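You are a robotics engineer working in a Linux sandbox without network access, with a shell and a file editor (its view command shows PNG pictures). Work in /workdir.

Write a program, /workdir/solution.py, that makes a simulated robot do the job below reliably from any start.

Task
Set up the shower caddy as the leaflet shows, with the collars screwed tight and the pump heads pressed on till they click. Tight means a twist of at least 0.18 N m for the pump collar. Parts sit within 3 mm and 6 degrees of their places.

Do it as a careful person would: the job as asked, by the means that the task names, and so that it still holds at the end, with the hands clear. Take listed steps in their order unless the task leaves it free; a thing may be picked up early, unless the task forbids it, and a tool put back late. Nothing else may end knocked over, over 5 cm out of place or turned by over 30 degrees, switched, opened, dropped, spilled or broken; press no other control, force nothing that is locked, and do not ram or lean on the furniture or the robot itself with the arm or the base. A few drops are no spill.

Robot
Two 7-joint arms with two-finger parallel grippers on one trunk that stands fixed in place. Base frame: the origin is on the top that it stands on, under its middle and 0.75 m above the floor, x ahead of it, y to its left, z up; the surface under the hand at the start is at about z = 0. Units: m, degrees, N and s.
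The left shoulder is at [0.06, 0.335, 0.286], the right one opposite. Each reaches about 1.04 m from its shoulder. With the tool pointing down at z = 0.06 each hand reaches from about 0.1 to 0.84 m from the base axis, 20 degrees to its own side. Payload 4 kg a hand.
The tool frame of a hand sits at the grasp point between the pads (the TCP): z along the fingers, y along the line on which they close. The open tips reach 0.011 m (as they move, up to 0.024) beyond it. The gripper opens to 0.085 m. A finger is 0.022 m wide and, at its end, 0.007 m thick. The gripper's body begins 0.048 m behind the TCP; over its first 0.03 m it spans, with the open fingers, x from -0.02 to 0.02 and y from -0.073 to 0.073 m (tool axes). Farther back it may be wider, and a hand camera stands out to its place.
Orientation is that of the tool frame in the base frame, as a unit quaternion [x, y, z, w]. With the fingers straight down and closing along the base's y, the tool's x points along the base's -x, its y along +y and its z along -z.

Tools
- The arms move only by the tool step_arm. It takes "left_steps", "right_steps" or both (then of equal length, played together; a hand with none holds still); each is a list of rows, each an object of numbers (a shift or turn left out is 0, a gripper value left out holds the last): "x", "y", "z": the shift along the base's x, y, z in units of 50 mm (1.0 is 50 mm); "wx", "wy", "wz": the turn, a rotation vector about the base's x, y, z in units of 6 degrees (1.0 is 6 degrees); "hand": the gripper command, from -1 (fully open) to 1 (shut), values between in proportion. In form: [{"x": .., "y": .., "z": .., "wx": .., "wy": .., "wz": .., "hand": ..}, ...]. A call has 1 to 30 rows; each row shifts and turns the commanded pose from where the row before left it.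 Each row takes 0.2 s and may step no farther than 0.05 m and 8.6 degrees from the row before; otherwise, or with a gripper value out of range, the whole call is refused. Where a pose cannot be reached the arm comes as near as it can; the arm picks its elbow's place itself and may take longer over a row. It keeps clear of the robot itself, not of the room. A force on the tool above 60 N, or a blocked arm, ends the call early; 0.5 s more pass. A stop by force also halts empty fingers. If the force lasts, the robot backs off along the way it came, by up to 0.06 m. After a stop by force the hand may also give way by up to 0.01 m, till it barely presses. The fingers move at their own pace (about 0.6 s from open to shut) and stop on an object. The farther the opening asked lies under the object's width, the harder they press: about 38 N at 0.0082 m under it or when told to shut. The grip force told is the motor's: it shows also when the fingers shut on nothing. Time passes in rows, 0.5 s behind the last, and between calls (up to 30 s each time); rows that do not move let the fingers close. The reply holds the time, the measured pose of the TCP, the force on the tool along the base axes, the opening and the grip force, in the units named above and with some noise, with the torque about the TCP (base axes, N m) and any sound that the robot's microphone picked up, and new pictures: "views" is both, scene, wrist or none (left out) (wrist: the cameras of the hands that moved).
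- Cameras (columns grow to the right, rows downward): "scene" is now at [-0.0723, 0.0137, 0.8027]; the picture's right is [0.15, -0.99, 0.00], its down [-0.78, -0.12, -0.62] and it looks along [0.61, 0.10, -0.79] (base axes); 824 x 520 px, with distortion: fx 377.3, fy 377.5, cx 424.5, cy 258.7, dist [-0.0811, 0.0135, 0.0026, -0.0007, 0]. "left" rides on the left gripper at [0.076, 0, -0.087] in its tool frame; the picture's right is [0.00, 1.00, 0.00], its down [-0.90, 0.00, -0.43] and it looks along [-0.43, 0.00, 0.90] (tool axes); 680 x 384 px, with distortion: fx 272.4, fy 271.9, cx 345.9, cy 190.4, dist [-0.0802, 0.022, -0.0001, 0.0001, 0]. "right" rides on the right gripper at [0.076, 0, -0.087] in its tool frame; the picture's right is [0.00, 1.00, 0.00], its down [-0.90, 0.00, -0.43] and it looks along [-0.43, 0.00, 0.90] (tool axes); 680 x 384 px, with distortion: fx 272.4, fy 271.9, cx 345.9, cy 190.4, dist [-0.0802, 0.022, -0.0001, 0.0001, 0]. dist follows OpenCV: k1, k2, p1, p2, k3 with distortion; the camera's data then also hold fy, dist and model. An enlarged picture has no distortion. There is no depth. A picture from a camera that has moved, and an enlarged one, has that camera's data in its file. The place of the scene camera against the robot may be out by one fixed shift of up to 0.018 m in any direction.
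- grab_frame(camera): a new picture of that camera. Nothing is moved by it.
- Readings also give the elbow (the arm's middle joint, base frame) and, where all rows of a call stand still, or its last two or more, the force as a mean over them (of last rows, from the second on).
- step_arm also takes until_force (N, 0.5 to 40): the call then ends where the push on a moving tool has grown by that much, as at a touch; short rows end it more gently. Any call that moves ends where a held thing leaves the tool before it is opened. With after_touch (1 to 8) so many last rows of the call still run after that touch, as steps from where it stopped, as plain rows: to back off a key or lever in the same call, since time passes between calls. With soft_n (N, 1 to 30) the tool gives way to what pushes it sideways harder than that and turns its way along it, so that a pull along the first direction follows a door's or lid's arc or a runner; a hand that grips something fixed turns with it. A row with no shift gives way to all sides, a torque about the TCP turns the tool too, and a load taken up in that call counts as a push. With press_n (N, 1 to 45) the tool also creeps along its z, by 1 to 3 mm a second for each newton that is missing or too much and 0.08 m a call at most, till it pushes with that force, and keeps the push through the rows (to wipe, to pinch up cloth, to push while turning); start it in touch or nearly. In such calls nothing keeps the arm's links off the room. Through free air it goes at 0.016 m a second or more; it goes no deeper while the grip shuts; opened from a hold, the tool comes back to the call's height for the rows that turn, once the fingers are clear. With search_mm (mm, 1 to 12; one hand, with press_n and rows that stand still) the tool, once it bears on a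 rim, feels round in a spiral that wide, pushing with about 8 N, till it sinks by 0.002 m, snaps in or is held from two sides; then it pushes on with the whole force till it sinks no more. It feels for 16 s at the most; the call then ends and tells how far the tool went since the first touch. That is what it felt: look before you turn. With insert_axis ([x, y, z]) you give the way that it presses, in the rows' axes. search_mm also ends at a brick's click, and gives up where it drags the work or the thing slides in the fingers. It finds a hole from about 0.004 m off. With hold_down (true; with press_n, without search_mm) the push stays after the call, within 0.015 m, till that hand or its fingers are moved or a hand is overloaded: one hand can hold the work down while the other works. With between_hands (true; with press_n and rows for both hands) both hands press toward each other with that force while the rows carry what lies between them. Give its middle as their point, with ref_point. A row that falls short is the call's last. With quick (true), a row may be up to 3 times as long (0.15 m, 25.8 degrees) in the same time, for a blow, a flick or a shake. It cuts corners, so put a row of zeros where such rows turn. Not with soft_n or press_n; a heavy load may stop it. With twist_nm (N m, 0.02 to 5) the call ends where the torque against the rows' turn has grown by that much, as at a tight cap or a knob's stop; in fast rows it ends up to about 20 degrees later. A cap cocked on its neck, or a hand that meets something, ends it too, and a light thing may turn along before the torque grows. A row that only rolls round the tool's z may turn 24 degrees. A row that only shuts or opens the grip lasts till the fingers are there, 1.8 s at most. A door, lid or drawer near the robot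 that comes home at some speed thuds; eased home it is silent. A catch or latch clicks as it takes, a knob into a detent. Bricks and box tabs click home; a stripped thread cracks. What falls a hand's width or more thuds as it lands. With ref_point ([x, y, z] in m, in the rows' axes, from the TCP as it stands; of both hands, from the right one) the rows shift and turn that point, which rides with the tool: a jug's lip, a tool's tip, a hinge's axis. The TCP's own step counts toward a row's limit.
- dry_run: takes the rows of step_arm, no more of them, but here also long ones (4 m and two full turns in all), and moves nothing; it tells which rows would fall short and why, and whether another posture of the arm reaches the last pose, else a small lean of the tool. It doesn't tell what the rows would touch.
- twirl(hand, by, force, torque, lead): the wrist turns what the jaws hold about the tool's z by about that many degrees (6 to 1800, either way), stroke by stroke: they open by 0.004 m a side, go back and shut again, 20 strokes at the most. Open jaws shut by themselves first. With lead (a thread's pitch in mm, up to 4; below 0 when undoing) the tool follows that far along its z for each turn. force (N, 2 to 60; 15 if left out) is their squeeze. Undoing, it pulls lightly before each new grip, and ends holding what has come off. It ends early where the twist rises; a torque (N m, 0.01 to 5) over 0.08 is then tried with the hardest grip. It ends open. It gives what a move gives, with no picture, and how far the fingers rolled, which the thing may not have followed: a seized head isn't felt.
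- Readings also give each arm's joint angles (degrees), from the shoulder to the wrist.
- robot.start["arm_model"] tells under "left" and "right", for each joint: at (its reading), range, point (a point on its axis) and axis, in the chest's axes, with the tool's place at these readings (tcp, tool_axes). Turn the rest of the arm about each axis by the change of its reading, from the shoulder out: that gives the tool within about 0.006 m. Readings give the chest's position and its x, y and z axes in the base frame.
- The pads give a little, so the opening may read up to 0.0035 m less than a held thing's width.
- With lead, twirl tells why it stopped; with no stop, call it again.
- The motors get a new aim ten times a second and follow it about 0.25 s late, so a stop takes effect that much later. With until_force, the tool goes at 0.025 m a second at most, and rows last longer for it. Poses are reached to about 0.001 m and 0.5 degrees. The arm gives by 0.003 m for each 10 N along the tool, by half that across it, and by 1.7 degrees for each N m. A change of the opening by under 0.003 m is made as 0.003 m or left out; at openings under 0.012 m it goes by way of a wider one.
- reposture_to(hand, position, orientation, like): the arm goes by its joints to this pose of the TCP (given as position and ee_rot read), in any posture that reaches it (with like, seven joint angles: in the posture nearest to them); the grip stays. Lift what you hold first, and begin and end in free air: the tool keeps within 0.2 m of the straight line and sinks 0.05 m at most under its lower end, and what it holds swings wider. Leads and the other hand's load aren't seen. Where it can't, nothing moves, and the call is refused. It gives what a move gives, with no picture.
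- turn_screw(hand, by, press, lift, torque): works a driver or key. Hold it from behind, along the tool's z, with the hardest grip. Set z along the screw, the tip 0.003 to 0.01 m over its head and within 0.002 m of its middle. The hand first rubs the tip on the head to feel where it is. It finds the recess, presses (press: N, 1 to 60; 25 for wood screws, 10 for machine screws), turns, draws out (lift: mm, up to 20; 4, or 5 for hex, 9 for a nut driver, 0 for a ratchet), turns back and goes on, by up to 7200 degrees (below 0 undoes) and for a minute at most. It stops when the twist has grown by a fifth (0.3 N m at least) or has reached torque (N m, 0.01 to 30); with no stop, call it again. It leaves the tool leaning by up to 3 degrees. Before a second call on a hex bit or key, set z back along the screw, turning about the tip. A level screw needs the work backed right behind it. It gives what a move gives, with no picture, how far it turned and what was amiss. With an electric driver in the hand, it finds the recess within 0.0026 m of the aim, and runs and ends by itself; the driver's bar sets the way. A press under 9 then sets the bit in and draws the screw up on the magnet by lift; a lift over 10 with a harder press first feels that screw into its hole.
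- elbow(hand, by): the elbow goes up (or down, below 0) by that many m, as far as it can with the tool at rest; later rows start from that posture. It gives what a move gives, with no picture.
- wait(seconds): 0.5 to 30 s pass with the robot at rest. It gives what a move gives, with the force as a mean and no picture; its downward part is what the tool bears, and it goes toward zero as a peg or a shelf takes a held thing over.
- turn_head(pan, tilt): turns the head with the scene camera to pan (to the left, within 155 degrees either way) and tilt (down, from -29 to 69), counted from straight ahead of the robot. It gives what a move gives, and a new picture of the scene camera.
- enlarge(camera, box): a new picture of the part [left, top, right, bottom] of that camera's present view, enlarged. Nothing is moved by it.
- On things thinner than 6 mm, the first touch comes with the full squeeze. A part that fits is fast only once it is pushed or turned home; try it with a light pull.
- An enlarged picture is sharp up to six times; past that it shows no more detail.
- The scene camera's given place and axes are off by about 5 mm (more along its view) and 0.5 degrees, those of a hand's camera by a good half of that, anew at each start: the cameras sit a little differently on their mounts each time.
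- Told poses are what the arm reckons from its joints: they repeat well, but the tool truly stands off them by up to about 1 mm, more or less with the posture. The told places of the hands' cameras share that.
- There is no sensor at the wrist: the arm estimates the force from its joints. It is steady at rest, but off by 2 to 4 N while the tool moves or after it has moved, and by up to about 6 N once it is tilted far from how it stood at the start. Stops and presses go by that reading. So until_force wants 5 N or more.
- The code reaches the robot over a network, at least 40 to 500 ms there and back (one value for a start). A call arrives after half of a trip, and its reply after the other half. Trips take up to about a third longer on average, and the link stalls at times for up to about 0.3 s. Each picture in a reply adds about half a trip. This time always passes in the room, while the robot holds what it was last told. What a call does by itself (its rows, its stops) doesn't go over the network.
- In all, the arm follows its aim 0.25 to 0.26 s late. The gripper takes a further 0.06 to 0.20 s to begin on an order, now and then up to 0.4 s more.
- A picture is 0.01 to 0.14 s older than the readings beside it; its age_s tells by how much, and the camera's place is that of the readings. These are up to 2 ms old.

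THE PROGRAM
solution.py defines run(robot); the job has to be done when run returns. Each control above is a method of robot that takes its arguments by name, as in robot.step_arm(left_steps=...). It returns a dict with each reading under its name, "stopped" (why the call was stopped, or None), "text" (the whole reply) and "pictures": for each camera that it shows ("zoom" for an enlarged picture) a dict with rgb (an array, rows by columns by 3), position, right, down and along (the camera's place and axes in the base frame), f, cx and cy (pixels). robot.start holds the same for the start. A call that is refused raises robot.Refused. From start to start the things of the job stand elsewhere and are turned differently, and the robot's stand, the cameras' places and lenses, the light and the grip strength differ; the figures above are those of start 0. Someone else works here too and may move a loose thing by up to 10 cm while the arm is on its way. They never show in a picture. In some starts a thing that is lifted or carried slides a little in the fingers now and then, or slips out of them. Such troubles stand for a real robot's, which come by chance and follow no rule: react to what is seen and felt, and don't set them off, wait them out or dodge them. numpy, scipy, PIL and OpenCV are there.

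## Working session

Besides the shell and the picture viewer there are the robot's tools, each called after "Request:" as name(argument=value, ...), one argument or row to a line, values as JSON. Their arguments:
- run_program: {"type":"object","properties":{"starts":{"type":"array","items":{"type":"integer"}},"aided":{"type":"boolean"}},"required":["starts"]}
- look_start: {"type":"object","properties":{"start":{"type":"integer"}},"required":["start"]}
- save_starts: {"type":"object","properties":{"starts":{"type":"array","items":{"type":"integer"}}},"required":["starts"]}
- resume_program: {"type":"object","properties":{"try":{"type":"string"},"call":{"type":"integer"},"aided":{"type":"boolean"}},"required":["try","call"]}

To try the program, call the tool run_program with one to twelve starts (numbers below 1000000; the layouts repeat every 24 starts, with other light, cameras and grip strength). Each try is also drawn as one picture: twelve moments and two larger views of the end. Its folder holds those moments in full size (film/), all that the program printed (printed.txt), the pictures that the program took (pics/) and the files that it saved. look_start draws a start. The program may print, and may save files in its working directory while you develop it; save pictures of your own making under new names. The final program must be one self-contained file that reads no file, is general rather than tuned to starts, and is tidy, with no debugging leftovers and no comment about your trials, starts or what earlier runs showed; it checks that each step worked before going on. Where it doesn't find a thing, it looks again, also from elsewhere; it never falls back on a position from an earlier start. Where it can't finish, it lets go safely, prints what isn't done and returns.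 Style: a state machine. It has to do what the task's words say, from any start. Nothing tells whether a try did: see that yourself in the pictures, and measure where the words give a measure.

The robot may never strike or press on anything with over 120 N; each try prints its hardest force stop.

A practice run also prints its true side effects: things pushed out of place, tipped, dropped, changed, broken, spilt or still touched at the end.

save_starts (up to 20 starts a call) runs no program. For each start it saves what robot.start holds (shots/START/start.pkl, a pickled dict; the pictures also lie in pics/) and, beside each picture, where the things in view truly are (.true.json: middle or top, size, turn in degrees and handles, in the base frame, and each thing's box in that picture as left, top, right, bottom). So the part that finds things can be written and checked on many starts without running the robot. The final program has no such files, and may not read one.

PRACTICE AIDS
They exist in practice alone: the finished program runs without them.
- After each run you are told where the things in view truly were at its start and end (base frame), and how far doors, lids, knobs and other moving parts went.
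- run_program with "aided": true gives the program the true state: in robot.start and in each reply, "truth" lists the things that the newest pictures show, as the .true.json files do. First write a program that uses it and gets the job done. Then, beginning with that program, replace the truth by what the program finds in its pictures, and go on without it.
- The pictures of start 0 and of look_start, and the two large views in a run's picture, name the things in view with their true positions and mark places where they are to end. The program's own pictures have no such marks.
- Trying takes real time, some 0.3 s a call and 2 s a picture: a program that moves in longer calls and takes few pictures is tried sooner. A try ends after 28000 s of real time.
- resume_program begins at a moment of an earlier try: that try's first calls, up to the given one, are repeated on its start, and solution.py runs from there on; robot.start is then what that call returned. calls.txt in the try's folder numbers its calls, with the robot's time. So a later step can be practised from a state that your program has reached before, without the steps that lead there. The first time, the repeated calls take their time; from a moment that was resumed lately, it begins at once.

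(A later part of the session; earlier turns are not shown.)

```bash
cd /workdir && cat src/a_geometry.py src/b_models.py
```

```text
import functools
import heapq
import itertools
from dataclasses import dataclass, field

import cv2
import numpy as np
from scipy.spatial import ConvexHull
from scipy.spatial.transform import Rotation


# ----------------------------------------------------------------- geometry

MM = 0.001
X, Y, Z = np.eye(3)


def norm(v):
    return np.sqrt(np.einsum("...i,...i", v, v))


def unit(v):
    return v / np.maximum(norm(v), 1e-12)[..., None]


def rotation_of(vector):
    """Rotation matrix, or a stack of them, from rotation vectors."""
    return Rotation.from_rotvec(vector.reshape(-1, 3)).as_matrix().reshape(vector.shape + (3,))


def turn(axis, degrees):
    return rotation_of(np.radians(degrees)[..., None] * np.asarray(axis))


def frame(position=(0, 0, 0), rotation=np.eye(3)):
    """Pose as a 4 x 4 matrix; stacks of positions and rotations give a stack."""
    position, rotation = np.asarray(position, float), np.asarray(rotation, float)
    pose = np.zeros(np.broadcast_shapes(position.shape[:-1], rotation.shape[:-2]) + (4, 4))
    pose[..., :3, :3], pose[..., :3, 3], pose[..., 3, 3] = rotation, position, 1
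    return pose


def at(x=0.0, y=0.0, z=0.0, yaw=0.0):
    """Pose from millimetres and degrees."""
    return frame(np.array([x, y, z]) * MM, turn(Z, yaw))


def inverse(pose):
    back = np.swapaxes(pose[..., :3, :3], -1, -2)
    return frame(-(back @ pose[..., :3, 3:])[..., 0], back)


def spin(pose, vectors):
    return vectors @ np.swapaxes(pose[..., :3, :3], -1, -2)


def apply(pose, points):
    return spin(pose, points) + (pose[..., None, :3, 3] if pose.ndim > 2 else pose[:3, 3])


def shifted(pose, by):
    return frame(pose[..., :3, 3] + by, pose[..., :3, :3])


def nudged(pose, twist):
    """The pose shifted by twist[:3] and turned about its origin by twist[3:], in base axes."""
    return frame(pose[..., :3, 3] + twist[..., :3], rotation_of(twist[..., 3:]) @ pose[..., :3, :3])


def difference(to, start):
    """The twist that nudges start onto to."""
    rotation = Rotation.from_matrix(to[:3, :3] @ start[:3, :3].T)
    return np.r_[to[:3, 3] - start[:3, 3], rotation.as_rotvec()]


def angle_between(a, b):
    return np.degrees(np.arccos(np.clip((unit(a) * unit(b)).sum(-1), -1, 1)))


def heading(vector):
    return np.degrees(np.arctan2(vector[..., 1], vector[..., 0]))


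def wrapped(degrees):
    return (degrees + 180) % 360 - 180


def spaced(low, high, step):
    """Middles of equal cells, none longer than step."""
    count = max(1, int(np.ceil((high - low) / step - 1e-6)))
    return low + (np.arange(count) + 0.5) * (high - low) / count


class Solids:
    """A set of boxes and cylinders (about their z) for ray casting and clearance."""

    def __init__(self, poses=(), halves=(), rounds=()):
        self.poses = np.reshape(poses, (-1, 4, 4)).astype(float)
        self.halves = np.reshape(halves, (-1, 3)).astype(float)
        self.rounds = np.array(rounds, bool)

    def __add__(self, other):
        return Solids(np.concatenate([self.poses, other.poses]),
                      np.concatenate([self.halves, other.halves]),
                      np.concatenate([self.rounds, other.rounds]))

    def __len__(self):
        return len(self.poses)

    def moved(self, pose):
        return Solids(pose @ self.poses, self.halves, self.rounds)

    def grown(self, by):
        return Solids(self.poses, np.maximum(self.halves + by, 1e-5), self.rounds)

    def only(self, keep):
        return Solids(self.poses[keep], self.halves[keep], self.rounds[keep])

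    def local(self, points):
        """The points in each solid's own axes, as three arrays of solids by points."""
        back = np.moveaxis(inverse(self.poses)[:, :3], 1, 0).astype(np.float32)
        return back[..., :3] @ points.T.astype(np.float32) + back[..., 3:]

    def distances(self, points):
        """Signed distances, solids by points."""
        out = np.abs(self.local(points))
        out[0, self.rounds] = np.hypot(*out[:2, self.rounds])
        out -= self.halves.T[..., None]
        out[1, self.rounds] = -1
        return np.sqrt(np.square(np.maximum(out, 0)).sum(0)) + np.minimum(out.max(0), 0)

    def near(self, points, reach):
        """Those that may come within reach of the points."""
        middle = (points.min(0) + points.max(0)) / 2
        return self.only(self.distances(middle[None])[:, 0] < norm(points - middle).max() + reach)

    def entries(self, eye, points):
        """Fraction of the way from eye to each point at which each solid is entered (inf: missed)."""
        start, halves = self.local(eye[None]), self.halves.T[..., None].astype(np.float32)
        way = self.local(points) - start
        way[np.abs(way) < 1e-9] = 1e-9
        middle, half = -start / way, halves / np.abs(way)
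        s, w = start[:2, self.rounds], way[:2, self.rounds]
        speed = (w * w).sum(0)
        gap = halves[0, self.rounds] ** 2 - (s[0] * w[1] - s[1] * w[0]) ** 2 / speed
        middle[0, self.rounds] = -(s * w).sum(0) / speed
        half[0, self.rounds] = np.sign(gap) * np.sqrt(np.abs(gap) / speed)
        enter, leave = (middle - half).max(0), (middle + half).min(0)
        return np.where((enter < leave) & (enter > 0), enter, np.inf)

    def hide(self, eye, points):
        return (self.entries(eye, points) < 1).any(0)


class Shape:
    """A rigid model built in millimetres: solids, edge samples and coloured surface samples."""

    def __init__(self, colours="", step=3.0, trust=1.0):
        self.colours, self.step = frozenset(colours.split()), step
        self.trust = trust  # weight of the colour against the edges
        self.solids = Solids()
        self.edges = np.zeros((0, 14))  # core point, tangent, two face normals, radius, owner
        self.skin = np.zeros((0, 7))  # point, normal, area
        self.hull = np.zeros((0, 3))
        self.hollow = None  # finer solids, where a finger may reach inside

    @property
    def middle(self):
        return (self.hull.min(0) + self.hull.max(0)) / 2

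    @property
    def radius(self):
        return norm(self.hull - self.middle).max()

    def cloud(self):
        return surface_points(self.solids, np.full(len(self.solids), 0.008))[0]

    def add_edge(self, points, tangent, first, second, radius=0.0):
        rows = np.zeros((len(points), 14))
        rows[:, :3], rows[:, 3:6], rows[:, 6:9], rows[:, 9:12] = points * MM, tangent, first, second
        rows[:, 12:] = radius * MM, len(self.solids) - 1
        self.edges = np.vstack([self.edges, rows])

    def add_skin(self, points, normal, area):
        rows = np.zeros((len(points), 7))
        rows[:, :3], rows[:, 3:6], rows[:, 6] = points * MM, normal, area
        self.skin = np.vstack([self.skin, rows])

    def box(self, size, middle, upright=0.0, level=0.0, axes=np.eye(3), drawn=True):
        """A box; upright and level are the radii of its z edges and of the others."""
        half, middle = np.array(size) / 2, np.array(middle, float)
        self.solids += Solids(frame(middle * MM, axes), half * MM, [False])
        corners = np.array(list(itertools.product((-1, 1), repeat=3)))
        self.hull = np.vstack([self.hull, (corners * (half - 0.4 * level) @ axes.T + middle) * MM])
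        for i in range(3 if drawn else 0):
            j, k = (i + 1) % 3, (i + 2) % 3
            radius, trim = (upright, level) if i == 2 else (level, upright)
            run = spaced(trim - half[i], half[i] - trim, self.step)[:, None] * axes[:, i]
            for a, b in itertools.product((-1, 1), repeat=2):
                core = middle + a * (half[j] - radius) * axes[:, j] + b * (half[k] - radius) * axes[:, k]
                self.add_edge(core + run, axes[:, i], a * axes[:, j], b * axes[:, k], radius)
            cells = np.array(list(itertools.product(*(spaced(-half[n], half[n], 2.5 * self.step) for n in (j, k)))))
            for a in (-1, 1):
                face = middle + a * half[i] * axes[:, i] + cells @ axes[:, [j, k]].T
                self.add_skin(face, a * axes[:, i], 4 * half[j] * half[k] / len(cells))
        return self

    def outline(self, size, middle, axes=np.eye(3)):
        """The rim of a rectangular pocket, or the border of a label, on the last solid."""
        half = np.array(size) / 2
        for i, a in itertools.product((0, 1), (-1, 1)):
            run = spaced(-half[i], half[i], self.step)[:, None] * axes[:, i]
            points = np.array(middle) + a * half[1 - i] * axes[:, 1 - i] + run
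            self.add_edge(points, axes[:, i], axes[:, 2], axes[:, 2])
        local = np.abs((self.skin[:, :3] / MM - middle) @ axes)
        self.skin = self.skin[~(local < np.r_[half, 0.1]).all(1)]
        return self

    def circle(self, radius, middle, up, axes=np.eye(3), sunk=False):
        angles = spaced(0, 2 * np.pi, min(self.step / radius, 0.4))
        rim = np.c_[np.cos(angles), np.sin(angles)] @ axes[:, :2].T
        face = up * axes[:, 2]
        self.add_edge(middle + radius * rim, np.cross(axes[:, 2], rim), face if sunk else rim, face)

    def cylinder(self, diameter, low, high, base=(0, 0, 0), axes=np.eye(3), rims=(-1, 1), drawn=True):
        radius, axis, base = diameter / 2, axes[:, 2], np.array(base, float)
        self.solids += Solids(frame((base + (low + high) / 2 * axis) * MM, axes),
                              np.array([radius, radius, (high - low) / 2]) * MM, [True])
        ring = spin(frame(rotation=axes), turn(Z, np.arange(0, 360, 30.0))[:, :, 0])
        for up, level in ((-1, low), (1, high)):
            self.hull = np.vstack([self.hull, (base + level * axis + radius * ring) * MM])
            if drawn and up in rims:
                self.circle(radius, base + level * axis, up, axes)
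                self.add_skin(base + level * axis + 0.7 * radius * ring, up * axis, np.pi * radius ** 2 / 12)
        if drawn:
            for side in (-1, 1):
                self.add_edge(base + spaced(low, high, self.step)[:, None] * axis, side * axis, 0, 0, radius)
            levels = spaced(low, high, 2.5 * self.step)
            for level in levels:
                self.add_skin(base + level * axis + radius * ring, ring,
                              np.pi * diameter * (high - low) / 12 / len(levels))
        return self

    def bore(self, diameter, level, up):
        """The mouth of a hole along z in the last solid."""
        self.circle(diameter / 2, level * Z, up, sunk=True)
        return self

    def contour(self, pose, eye, edges=None):
        """Edge points, tangents and outward normals as seen from eye, with which face it and which are borders."""
        edges = self.edges if edges is None else edges
        core, along = apply(pose, edges[:, :3]), spin(pose, edges[:, 3:6])
        first, second, radius = spin(pose, edges[:, 6:9]), spin(pose, edges[:, 9:12]), edges[:, 12]
        ray = core - eye
        across = np.cross(along, ray)
        out = unit(across)
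        out *= np.where((out * (first + second)).sum(-1) < 0, -1, 1)[..., None]
        sees = [(normal * ray).sum(-1) + radius <= 0 for normal in (first, second)]
        barrel = ~edges[:, 6:9].any(1)
        border = (sees[0] != sees[1]) | barrel
        swell = 1 / np.sqrt(np.maximum(1 - (radius / np.maximum(norm(across), 1e-6)) ** 2, 0.5))
        point = core + radius[:, None] * np.where(border[..., None], out * swell[..., None], unit(first + second))
        facing = (border | sees[0] & (radius < 1.6 * MM)) & (norm(across) > 0.2 * norm(ray))
        return point, along, out, facing, border


# ------------------------------------------------------- models of the things

ORDER = ("teal", "purple", "orange")  # as the leaflet shows them, from the end away from the dish
BOTTLE_X = (-128.2, -53.1, 22.0)  # caddy frame in mm: x toward the dish's end, the slots at -y
ROW_Y, SLOT_Y, BRUSH_X, DISH_X = 14.9, -36.2, 73.0, 128.1
CADDY_TOP = 30.0
ALONG_X = turn(Y, 90)


def caddy_shape():
    shape = Shape("grey").box((336, 108, CADDY_TOP - 2.5), (0, 0, CADDY_TOP / 2 + 1.25), upright=7.5)
    for x in BOTTLE_X:
        shape.outline((51.4, 51.4), (x, ROW_Y, CADDY_TOP)).outline((51.3, 4.6), (x, SLOT_Y, CADDY_TOP))
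    return shape.outline((23.4, 33.5), (BRUSH_X, ROW_Y, CADDY_TOP)).outline((59.4, 86.5), (DISH_X, 0, CADDY_TOP))


def bottle_shape(colour):
    shape = Shape(colour).box((50, 50, 95), (0, 0, 47.5), 2.8, 2.8)
    for yaw in (0, 90, 180, 270):
        face = turn(Z, yaw) @ turn(X, 90)
        shape.outline((40.3, 40.3), 25 * face[:, 2] + 56 * Z, face)
    return shape.cylinder(25.2, 95, 111.4).bore(19.5, 111.4, 1)


def tube_shape():
    shape = Shape("white", 2).cylinder(24.3, 0, 2, rims=(1,))
    shape.cylinder(14, 2, 18).cylinder(9, 18, 26.8, rims=()).cylinder(7, 26.8, 35.4, rims=(1,))
    return shape.cylinder(16.3, -31, 0, rims=()).cylinder(10, -37, -31, drawn=False).cylinder(5, -99.5, -40, rims=())


def collar_shape():
    shape = Shape("chrome white grey black", 2).cylinder(33.6, 0, 18.5).bore(14.7, 18.5, 1).bore(28.3, 0, -1)
    shape.skin = shape.skin[np.abs(shape.skin[:, 5]) > 0.5]
    return shape


def head_shape():
    shape = Shape("black chrome", 2).cylinder(19.2, 0, 14, rims=(-1,)).cylinder(24, 15.8, 19.6)
    shape.edges = shape.edges[(shape.edges[:, 13] == 0) | (shape.edges[:, 11] >= 0)]
    shape.cylinder(5.8, 12, 27, (0, 0, 15.8), ALONG_X, rims=())
    return shape.cylinder(5.4, 0, 6, (26.5, 0, 15.8), turn(Y, 125), rims=(1,))


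def plate_shape(colour):
    return Shape(colour, 2).box((50, 3.7, 34), (0, 0, 17), 0.6, 0.6)


def dish_shape():
    shape = Shape("white chrome").box((58, 85, 22), (0, 0, 11), 3.9, 0.6).outline((50, 77.3), (0, 0, 22))
    shape.add_skin(np.array(list(itertools.product(spaced(-22, 22, 8), spaced(-36, 36, 8), [20]))), Z, 64)
    walls = Shape().box((58, 85, 4), (0, 0, 2))
    for side in (-1, 1):
        walls.box((4, 85, 22), (27 * side, 0, 11)).box((58, 4, 22), (0, 40.5 * side, 11))
    shape.hollow = walls.solids
    return shape


def grid_shape():
    shape = Shape("timber")
    for x in (-24, -8, 8, 24):
        shape.box((9.7, 85, 8), (x, 0, 11), 0.7, 0.7)
    for y in (-31.7, 31.7):
        shape.box((49, 11.5, 7), (0, y, 3.5), 0.7, 0.7)
    return shape


def soap_shape():
    return Shape("green").box((44, 70, 22), (0, 0, 11), 3.7, 3.7)


def brush_shape():
    shape = Shape("timber", 2).box((11, 32, 88), (0, 0, 44), 1.5, 1.5)
    shape.skin = shape.skin[(shape.skin[:, 3] == 0) | (shape.skin[:, 2] > 77 * MM)]
    return shape.box((21, 26, 73.5), (0, 0, 39.25), drawn=False)


def rack_shape():
    """The board with the rack for the tubes, the pegs for the heads and a holder; origin under the middle tube."""
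    shape = Shape("wood", 5).box((270, 230, 10), (95, 0, 5)).box((40, 220, 8), (0, 0, 112))
    for y in (-106, 106):
        shape.box((40, 8, 98), (0, y, 59))
    for y in (-75, 0, 75):
        shape.cylinder(16, 10, 22, (125, y, 0), drawn=False)
    for side in (-1, 1):
        shape.box((45, 5, 14), (195.3, 15 * side, 17)).box((5, 25, 14), (195.3 + 20 * side, 0, 17), drawn=False)
    return shape


def tray_shape(stocked=False):
    """The board with the slots for the name plates, with or without them; origin under the middle slot."""
    shape = Shape("wood", 5).box((270, 230, 12), (19.5, 0, 6), upright=6)
    skin, shape.step = shape.skin, 2.5
    for y in (-75, 0, 75) if stocked else ():
        shape.box((3.7, 50, 26), (0, y, 25))
    shape.skin = skin
    return shape


def leaflet_shape(lean=27.0):
    """Origin under the middle of the sheet's lower edge, x out of its printed side."""
    slope = turn(Y, -lean)
    shape = Shape("white chrome grey", 10, trust=0.3).box((2, 420, 297), 148.5 * slope[:, 2] + 2 * Z, axes=slope)
    shape.box((190, 420, 2), (-95, 0, 1))
    return shape.box((90, 270, 150), (-125, 0, 77), drawn=False)


def tub_shape():
    return Shape("white chrome orange", 8, trust=0.6).box((312, 222, 75), (0, 0, 37.5), upright=22).outline((296, 206), (0, 0, 75))


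# --------------------------------------------------------- model of the robot

OPEN = 0.085
PAD_LENGTH, PAD_WIDTH = 38.0, 22.0


def tip_reach(opening):
    """How far the fingertips stand beyond the TCP."""
    return (23.6 - 57.15 + np.sqrt(57.15 ** 2 - (opening / MM / 2 - 6.2) ** 2)) * MM


@functools.lru_cache(maxsize=None)
def hand_shape(opening):
    """Gripper, camera and wrist in the tool frame; the first two solids are the pads."""
    half, tip = opening / MM / 2, tip_reach(opening) / MM
    shape = Shape()

    def block(x, y, z):
        low, high = np.sort([x, y, z]).T
        shape.box(high - low, (low + high) / 2, drawn=False)

    def link(start, end, width):
        way = np.r_[0, np.subtract(end, start)]
        shape.box((width, 14, norm(way) + 12), np.r_[0, start] + way / 2,
                  axes=np.c_[X, np.cross(unit(way), X), unit(way)], drawn=False)

    for s in (-1, 1):
        block((-11, 11), (s * half, s * (half + 6.7)), (tip - PAD_LENGTH, tip))
    for s in (-1, 1):
        block((-8, 8), (s * (half + 6.7), s * (half + 13)), (tip - 46, tip - 6.5))
        block((-14, 14), (s * (half + 1), s * (half + 26)), (tip - 55, tip - 42))
    for s in (-1, 1):
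        link((s * (half + 25.5), tip - 51), (s * (54 + 0.22 * half), -68 - 0.013 * half ** 2), 28)
        link((s * (half + 7), tip - 46), (s * 12.7, -86), 39)
    block((-20, 20), (-25, 25), (-78, -48))
    block((-30, 30), (-45, 45), (-100, -76))
    block((-52, -36), (-20, 20), (-118, -85))
    shape.cylinder(77, -150, -86, drawn=False)
    block((62, 97), (-22, 22), (-116, -84))
    block((36, 66), (-10, 10), (-126, -100))
    block((30, 82), (-46, 46), (-185, -132))
    return shape.cylinder(86, -260, -150, drawn=False)


def surface_points(solids, steps):
    """Points all over the solids' surfaces, with the index of the solid that each lies on."""
    points, owners = [], []
    for i, (pose, half, is_round, step) in enumerate(zip(solids.poses, solids.halves, solids.rounds, steps)):
        ticks = [np.linspace(-1, 1, int(np.ceil(2 * h / step)) + 1) for h in half]
        grid = np.stack(np.meshgrid(*ticks), -1).reshape(-1, 3)
        grid = grid[np.abs(grid).max(1) > 0.999]
        if is_round:
            grid[:, :2] = unit(grid[:, :2]) * np.abs(grid[:, :2]).max(1, keepdims=True)
        points.append(apply(pose, grid * half))
        owners.append(np.full(len(grid), i))
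    return np.vstack(points), np.concatenate(owners)


@functools.lru_cache(maxsize=None)
def hand_points(opening, coarse=False):
    """Points on the hand in the tool frame, and the room that each needs."""
    solids = hand_shape(opening).solids
    steps, needs = np.repeat([[3.7, 1], [5, 2.5], [7, 4.5], [9, 7.5], [15, 14]], [2, 4, 4, 6, 2], 0).T * MM
    points, owners = surface_points(solids, np.maximum(2 * steps, 0.014) if coarse else steps)
    corner = np.maximum(np.abs(points[:, [0, 2]] - (0, tip_reach(opening) - 0.019)) - (0.006, 0.014), 0)
    keep = (owners > 1) | (norm(corner) < 5.3 * MM) | coarse
    keep &= solids.grown(-MM).distances(points).min(0) > 0
    return points[keep], needs[owners[keep]]


class Kinematics:
    """The joints of one arm, from the robot's own model of it."""

    def __init__(self, name, start, tool):
        model = start["arm_model"][name]
        self.side, self.tool = 1 if name == "left" else -1, tool
        self.points, self.axes = np.array(model["point"]) + start["chest position"], unit(np.array(model["axis"]))
        self.readings, self.ranges = np.array(model["at"]), np.array(model["range"]).T
        self.shoulder, elbow, wrist = self.points[[1, 3, 5]]
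        self.upper, self.fore, self.hand = norm(elbow - self.shoulder), norm(wrist - elbow), norm(tool[:3, 3] - wrist)

    def wrist(self, tools):
        return tools[..., :3, 3] - self.hand * tools[..., :3, 2]

    def solve(self, tools):
        """Joint angles with the elbow at its highest, and the least margin to a limit (below 0: out of reach)."""
        way = self.wrist(tools) - self.shoulder
        span, level = norm(way), norm(way[..., :2])
        a, b = self.upper, self.fore
        swing = heading(way) + self.side * np.degrees(0.0065 / np.maximum(level, 0.05))
        bend = np.degrees(np.arccos(np.clip((span ** 2 - a * a - b * b) / (2 * a * b), -1, 1)))
        lift = np.degrees(np.arctan2(level, way[..., 2])
                          - np.arccos(np.clip((a * a + span ** 2 - b * b) / (2 * a * span), -1, 1)))
        rest = np.swapaxes(turn(Z, swing) @ turn(Y, lift + bend), -1, -2) @ tools[..., :3, :3] @ turn(Z, 180)
        twist, fold = heading(rest[..., :, 2]), angle_between(rest[..., :, 2], Z)
        roll = twist + heading(rest[..., 2, :] * (-1, 1, 1))
        through = np.abs(twist) > 90  # the wrist is bent the other way
        twist = wrapped(twist + 180 * through) * np.minimum(fold / 45, 1)
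        roll = wrapped(roll - twist)
        joints = [-self.side * swing, lift, 0 * lift, bend, self.side * twist, fold * (1 - 2 * through), self.side * roll]
        return np.stack(joints, -1), np.min([bend - 10, 142 - bend, 114 - fold, 168 - np.abs(roll)], 0)

    def elbows(self, tools):
        joints, _ = self.solve(tools)
        return self.shoulder + self.upper * (turn(Z, -self.side * joints[..., 0]) @ turn(Y, joints[..., 1]))[..., 2]

    def link_points(self, tools, elbows):
        """Points along the middle of the upper arm, the forearm and the wrist."""
        wrists = self.wrist(tools)
        return np.concatenate([np.linspace(self.shoulder, elbows, 8)[3:], np.linspace(elbows, wrists, 7),
                               [wrists + 0.04 * tools[:, :3, 2]]]).swapaxes(0, 1)

    def track(self, joints, tools):
        """Follow close poses with the least joint motion, as the arm does: the last joints and all elbows, or None."""
        elbows = []
        for tool in [*tools, tools[-1], tools[-1]]:
            turns = turn(self.axes, joints - self.readings)
            hinges = frame(self.points - np.einsum("nij,nj->ni", turns, self.points), turns)
            chain = np.array(list(itertools.accumulate(hinges, np.matmul)))
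            points, axes = apply(chain, self.points[:, None])[:, 0], spin(chain, self.axes[:, None])[:, 0]
            pose = chain[-1] @ self.tool
            error, free = difference(tool, pose), np.ones(7, bool)
            jacobian = np.c_[np.cross(axes, pose[:3, 3] - points), axes].T
            for _ in range(2):
                part = jacobian * free
                step = np.degrees(part.T @ np.linalg.solve(part @ part.T + 1e-5 * np.eye(6), error))
                free &= (joints + step > self.ranges[0] + 2) & (joints + step < self.ranges[1] - 2)
            if np.abs(step).max() > 25 or norm(error[:3]) > 0.03 or norm(error[3:]) > 0.2:
                return None
            joints = joints + step * free
            elbows.append(points[3])
        elbows = np.array(elbows[1:-1])
        sunk = (self.elbows(tools) - elbows)[:, 2]
        return (joints, elbows) if norm(error) < 0.004 and sunk.max() < max(sunk[0], 0) + 0.08 else None


def sweep(start, end, extra_turns, fractions):
    """Poses along a straight move: the tool's z swings over directly, the roll may go the long way round."""
    swing = np.cross(start[:3, 2], end[:3, 2])
    swing = unit(swing) * np.radians(angle_between(start[:3, 2], end[:3, 2]))
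    swung = rotation_of(swing) @ start[:3, :3]
    roll = heading(swung.T @ end[:3, 0]) + 360 * extra_turns
    rotations = rotation_of(fractions[:, None] * swing) @ start[:3, :3] @ turn(Z, roll * fractions)
    size = norm(end[:3, 3] - start[:3, 3]), np.hypot(roll, np.degrees(norm(swing)))
    return frame(start[:3, 3] + fractions[:, None] * (end[:3, 3] - start[:3, 3]), rotations), size


def paced(start, end, extra_turns=0, stride=0.048):
    """The poses of the rows of one straight move that starts and ends gently."""
    _, (length, angle) = sweep(start, end, extra_turns, np.ones(1))
    need = max(length / stride, angle / 8.3)
    for count in itertools.count(1):
        speeds = np.minimum(1, 0.36 * np.minimum(np.arange(count) + 1, np.arange(count, 0, -1)))
        if speeds.sum() >= need:
            return sweep(start, end, extra_turns, np.cumsum(speeds) / speeds.sum())[0]


def as_rows(start, poses):
    rows = []
    for pose in poses:
        twist = difference(pose, start)
        values = np.r_[twist[:3] / 0.05, np.degrees(twist[3:]) / 6]
        rows.append(dict(zip(("x", "y", "z", "wx", "wy", "wz"), values.tolist())))
        start = pose
    return rows
```

```bash
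cd /workdir && cat src/c_vision.py
```

```text
# ------------------------------------------------------------------- vision

# Colours relative to the table's, as (brightness, red over green, blue over green) in logarithms:
# the share of the picture, the mean, and the lower triangle of the spread.
COLOURS = {
    "table": (4, -0.01, 0.00, 0.00, 0.160, -0.002, 0.015, 0.005, -0.001, 0.017),
    "wood": (3, 0.04, 0.17, -0.14, 0.177, -0.008, 0.023, 0.013, -0.010, 0.024),
    "floor": (1, -1.15, 0.42, -0.12, 0.250, 0, 0.080, 0, 0, 0.060),
    "other": (1, -0.60, 0.10, -0.05, 0.600, 0, 0.400, 0, 0, 0.400),
    "grey": (1, -0.33, 0.05, 0.09, 0.141, 0.004, 0.015, 0.004, 0.001, 0.018),
    "white": (1, 0.11, 0.09, 0.01, 0.182, -0.020, 0.026, 0.029, -0.021, 0.027),
    "black": (1, -0.78, 0.13, -0.03, 0.254, 0.000, 0.043, -0.010, -0.074, 0.040),
    "chrome": (0.5, -0.41, 0.11, 0.02, 0.332, -0.025, 0.030, 0.028, -0.038, 0.032),
    "bristle": (0.5, -0.46, 0.24, -0.28, 0.299, -0.013, 0.070, 0.021, -0.101, 0.036),
    "timber": (1, -0.25, 0.30, -0.38, 0.310, -0.034, 0.025, 0.062, -0.042, 0.049),
    "green": (1, 0.03, -0.05, -0.23, 0.200, -0.007, 0.032, 0.020, 0.008, 0.029),
    "teal": (1, -0.50, -0.53, -0.02, 0.274, 0.062, 0.268, 0.010, -0.029, 0.032),
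    "purple": (1, -0.41, 0.38, 0.57, 0.233, -0.021, 0.085, -0.023, 0.140, 0.098),
    "orange": (1, -0.51, 0.57, -0.58, 0.271, -0.048, 0.089, 0.075, -0.146, 0.098),
}


@dataclass
class Camera:
    """What is learnt about a camera: the error of its told pose and the colour in which it shows the table."""
    mount: np.ndarray = field(default_factory=lambda: np.eye(4))
    table: np.ndarray = None

    def balance(self, views):
        """Take the commonest pale green in the working area for the table."""
        area = np.array(list(itertools.product(spaced(0.25, 0.7, 0.01), spaced(-0.55, 0.55, 0.01), [0.0])))
        samples = []
        for view in views:
            pixels, _ = view.project(area)
            x, y = pixels[view.contains(pixels) & ~view.robot.hide(view.eye, area)].astype(int).T
            samples.append(np.log(view.rgb[y, x] + 10.0))
        samples = np.vstack(samples)
        tints, tint = samples[:, [0, 2]] - samples[:, 1:2], np.array([-0.04, -0.1])
        prior = np.exp(-0.5 * norm((tints - tint) / (0.08, 0.15)) ** 2)
        prior *= samples[:, 1] > np.quantile(samples[:, 1], 0.3)
        for width in (0.06, 0.04, 0.03, 0.03, 0.03):
            weight = prior * np.exp(-0.5 * (norm(tints - tint) / width) ** 2) + 1e-12
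            tint = weight @ tints / weight.sum()
        self.table = weight @ samples / weight.sum()


class View:
    """One picture with its camera and with the robot's own solids as they stood."""

    def __init__(self, picture, camera, robot=Solids()):
        self.rgb = np.ascontiguousarray(picture["rgb"])
        left, _, right = np.linalg.svd(np.c_[picture["right"], picture["down"], picture["along"]])
        self.told = frame(picture["position"], left @ right)
        self.camera, self.robot = camera, robot
        self.focal = np.array([picture["f"], picture.get("fy", picture["f"])])
        self.middle = np.array([picture["cx"], picture["cy"]])
        self.lens = np.array(picture.get("dist", np.zeros(5)), float)
        self.size = np.array(self.rgb.shape[1::-1])
        self.cache = {}

    @property
    def pose(self):
        return self.told @ self.camera.mount

    @property
    def eye(self):
        return self.pose[:3, 3]

    def project(self, points):
        """Pixel places and depths."""
        pose = self.pose
        local = (points - pose[:3, 3]) @ pose[:3, :3]
        depth = np.maximum(local[..., 2], 1e-3)
        flat = local[..., :2] / depth[..., None]
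        if self.lens.any():
            k1, k2, p1, p2, _ = self.lens
            x, y = flat[..., 0], flat[..., 1]
            r2 = np.minimum(x * x + y * y, 4)
            flat = flat * (1 + r2 * (k1 + k2 * r2))[..., None] + np.stack(
                [2 * p1 * x * y + p2 * (r2 + 2 * x * x), p1 * (r2 + 2 * y * y) + 2 * p2 * x * y], -1)
        return flat * self.focal + self.middle, depth

    def rays(self, pixels):
        """Directions of unit depth through the pixels."""
        flat = ((pixels - self.middle) / self.focal).reshape(-1, 1, 2)
        flat = cv2.undistortPoints(flat, np.eye(3), self.lens)[:, 0]
        return spin(self.pose, np.c_[flat, np.ones(len(flat))])

    def contains(self, pixels, margin=2):
        return ((pixels > margin) & (pixels < self.size - 1 - margin)).all(-1)

    def cached(self, key, make):
        if key not in self.cache:
            self.cache[key] = make()
        return self.cache[key]

    def slopes(self, blur):
        """Colour gradients along x and y, as step heights relative to the local brightness."""
        def make():
            smooth = cv2.GaussianBlur(self.rgb.astype(np.float32), (0, 0), blur)
            level = cv2.GaussianBlur(smooth.mean(2), (0, 0), 2 + 2 * blur)[..., None] + 30
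            gain = np.float32(2.5 * np.hypot(blur, 1) / 8) / level
            return [cv2.Sobel(smooth, -1, *order) * gain for order in ((1, 0), (0, 1))]
        return self.cached(("slopes", blur), make)

    def classify(self):
        """Each colour's chance at each pixel, in 255ths; a clipped channel counts as at least that bright."""
        smooth = cv2.GaussianBlur(self.rgb.astype(np.float32), (0, 0), 0.8)
        red, green, blue = cv2.split(np.log(smooth + 10) - self.camera.table.astype(np.float32))
        light, warm, cool = (red + green + blue) / 3, red - green, blue - green
        clipped = smooth[..., 0] > 248, smooth[..., 1] > 248
        chances = {}
        for name, (share, l, w, c, ll, wl, ww, cl, cw, cc) in COLOURS.items():
            first = (light - l) / ll
            second, third = warm - w - wl * first, cool - c - cl * first
            second = np.where(clipped[0] & (second < 0), 0.2 * second, second) / ww
            third = (np.where(clipped[1] & (third > 0), 0.3 * third, third) - cw * second) / cc
            chances[name] = share / (ll * ww * cc) / np.square(np.square(5 + first ** 2 + second ** 2 + third ** 2))
        total = sum(chances.values())
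        return {name: (255 * chance / total).astype(np.uint8) for name, chance in chances.items()}

    def chance(self, colours):
        chances = self.cached("chances", self.classify)
        return sum(chances[name] for name in colours) * np.float32(1 / 255)


def sample(image, pixels):
    """Bilinear values at a 2-D array of pixel places."""
    return cv2.remap(image, pixels.astype(np.float32), None, cv2.INTER_LINEAR, borderMode=cv2.BORDER_REPLICATE)


@dataclass
class Match:
    """Model edge points of one view with the picture's edges across them."""
    points: np.ndarray
    normals: np.ndarray
    offsets: np.ndarray  # candidate places along each normal
    strengths: np.ndarray
    grain: np.ndarray  # size of a pixel at each point
    rows: np.ndarray

    def nearest(self, moved, width):
        """Offset and support of the most plausible edge, once the points have moved so far."""
        width = np.hypot(width, 0.6 * self.grain)[:, None]
        support = self.strengths * np.exp(-0.5 * ((self.offsets - moved[:, None]) / width) ** 2)
        best = support.argmax(1)[:, None]
        return np.take_along_axis(self.offsets, best, 1)[:, 0], np.take_along_axis(support, best, 1)[:, 0]


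def match_edges(view, shape, pose, others, reach):
    """Search the picture across each visible model edge, up to reach to either side."""
    eye = view.eye
    point, along, out, facing, _ = shape.contour(pose, eye)
    pixel, depth = view.project(point)
    rows = np.flatnonzero(facing & view.contains(pixel, 4))
    if len(rows):
        own = shape.solids.moved(pose).grown(-0.3 * MM).entries(eye, point[rows]) < 1
        own[shape.edges[rows, 13].astype(int), np.arange(len(rows))] = False
        hiders = others + view.robot
        hiders = hiders.near(np.vstack([eye, point[rows]]), 0)
        rows = rows[~own.any(0) & ~hiders.hide(eye, point[rows])]
    if len(rows) < 4:
        return None
    point, out, pixel = point[rows], out[rows], pixel[rows]
    tangent = unit(view.project(point + 1e-4 * along[rows])[0] - pixel)
    normal = tangent[:, ::-1] * (1, -1)
    scale = ((view.project(point + 1e-4 * out)[0] - pixel) * normal).sum(1) / 1e-4
    normal, scale = normal * np.sign(scale)[:, None], np.abs(scale)
    span = max(reach * np.median(scale), 3.0)
    blur = 0.8 if span < 10 else 1.5 if span < 24 else 2.6
    steps = np.linspace(-span, span, 2 * int(np.ceil(span / (0.6 * blur))) + 1)
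    places = pixel[:, None] + steps[:, None] * normal[:, None]
    gx, gy = (sample(image, places) for image in view.slopes(blur))
    crossing = norm(gx * normal[:, :1, None] + gy * normal[:, 1:, None])
    response = crossing - norm(gx * tangent[:, :1, None] + gy * tangent[:, 1:, None])
    before, here, after = crossing[:, :-2], crossing[:, 1:-1], crossing[:, 2:]
    peak = (here >= before) & (here > after)
    fine = np.where(peak, (before - after) / np.minimum(2 * (before - 2 * here + after), -1e-9), 0)
    height = np.clip(response[:, 1:-1] - 0.02, 0, None) * peak
    strengths = height / (height + 0.06) * (0.5 + 0.5 * height / (height.max(1, keepdims=True) + 1e-6))
    offsets = (steps[1:-1] + fine * (steps[1] - steps[0])) / scale[:, None]
    return Match(point, out, offsets, strengths, 1 / scale, rows)


def levers(match, origin):
    """How a twist about origin moves the matched points along their normals."""
    return np.c_[match.normals, np.cross(match.points - origin, match.normals)]


def weights(match, support):
    return support / (np.hypot(0.5 * match.grain, 0.25 * MM) ** 2 * 4)


def refine(shape, pose, views, others, doubt, reaches=(6, 3, 1.5), axes=None):
    """Align the model's edges with all views. doubt: deviations (mm, degrees) in the given axes or the pose's."""
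    axes = np.kron(np.eye(2), pose[:3, :3] if axes is None else axes)
    prior = axes @ np.diag(np.r_[np.array(doubt[:3]) * MM, np.radians(doubt[3:])] ** -2) @ axes.T
    anchor, matches = pose, []
    for reach in np.array(reaches) * MM:
        matches = [m for m in (match_edges(v, shape, pose, others, reach) for v in views) if m]
        arms = [levers(m, pose[:3, 3]) for m in matches]
        twist, pull = np.zeros(6), prior @ difference(anchor, pose)
        for width in reach * np.array([0.6, 0.45, 0.3, 0.2, 0.2]):
            stiffness, force = prior.copy(), pull.copy()
            for match, arm in zip(matches, arms):
                offset, support = match.nearest(arm @ twist, width)
                weighted = arm.T * weights(match, support)
                stiffness += weighted @ arm
                force += weighted @ offset
            twist = np.linalg.solve(stiffness, force)
        pose = nudged(pose, twist)
    return pose


def edge_support(shape, pose, views, others, width=0.6):
    """Mean support of the visible model edges, and how many views' worth of them there are."""
    matches = [m for m in (match_edges(v, shape, pose, others, 3 * width * MM) for v in views) if m]
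    support = np.concatenate([[]] + [m.nearest(np.zeros(len(m.rows)), width * MM)[1] for m in matches])
    return support.sum() / (len(support) + 5), len(support) / (0.4 * len(shape.edges))


def calibrate(things, views, others, reaches=(8, 5, 3, 2, 1.5, 1.5)):
    """Fit the cameras' mounts together with (shape, pose) things that lie flat on the table."""
    mounts = list({id(v.camera): v.camera.mount for v in views}.values())
    poses = [pose for _, pose in things]
    count = 6 * (len(poses) + len(mounts))
    flat = np.r_[1, 1, 0.1 * MM, np.radians([0.03, 0.03, 90])]
    loose = np.r_[np.full(3, 4 * MM), np.radians(np.full(3, 0.5))]
    prior = np.r_[np.tile(flat, len(poses)), np.tile(loose, len(mounts))] ** -2
    for reach in np.array(reaches) * MM:
        state = np.concatenate([difference(pose, start) for pose, (_, start) in zip(poses, things)]
                               + [difference(mount, np.eye(4)) for mount in mounts])
        terms = []
        for (i, (shape, _)), view in itertools.product(enumerate(things), views):
            match = match_edges(view, shape, poses[i], others, reach)
            if match:
                arm = np.zeros((len(match.rows), count))
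                j = len(poses) + [id(m) for m in mounts].index(id(view.camera.mount))
                arm[:, 6 * i:6 * i + 6] = levers(match, poses[i][:3, 3])
                arm[:, 6 * j:6 * j + 6] = -levers(match, view.eye) @ np.kron(np.eye(2), view.told[:3, :3])
                terms.append((match, arm))
        step = np.zeros(count)
        for width in reach * np.array([0.6, 0.45, 0.3, 0.2, 0.2]):
            stiffness, force = np.diag(prior), -prior * state
            for match, arm in terms:
                offset, support = match.nearest(arm @ step, width)
                weighted = arm.T * weights(match, support) * 0.05
                stiffness += weighted @ arm
                force += weighted @ offset
            step = np.linalg.solve(stiffness, force)
        poses = [nudged(pose, twist) for pose, twist in zip(poses, step.reshape(-1, 6))]
        for mount, twist in zip(mounts, step.reshape(-1, 6)[len(poses):]):
            mount[:] = nudged(mount, twist)
    return poses
```

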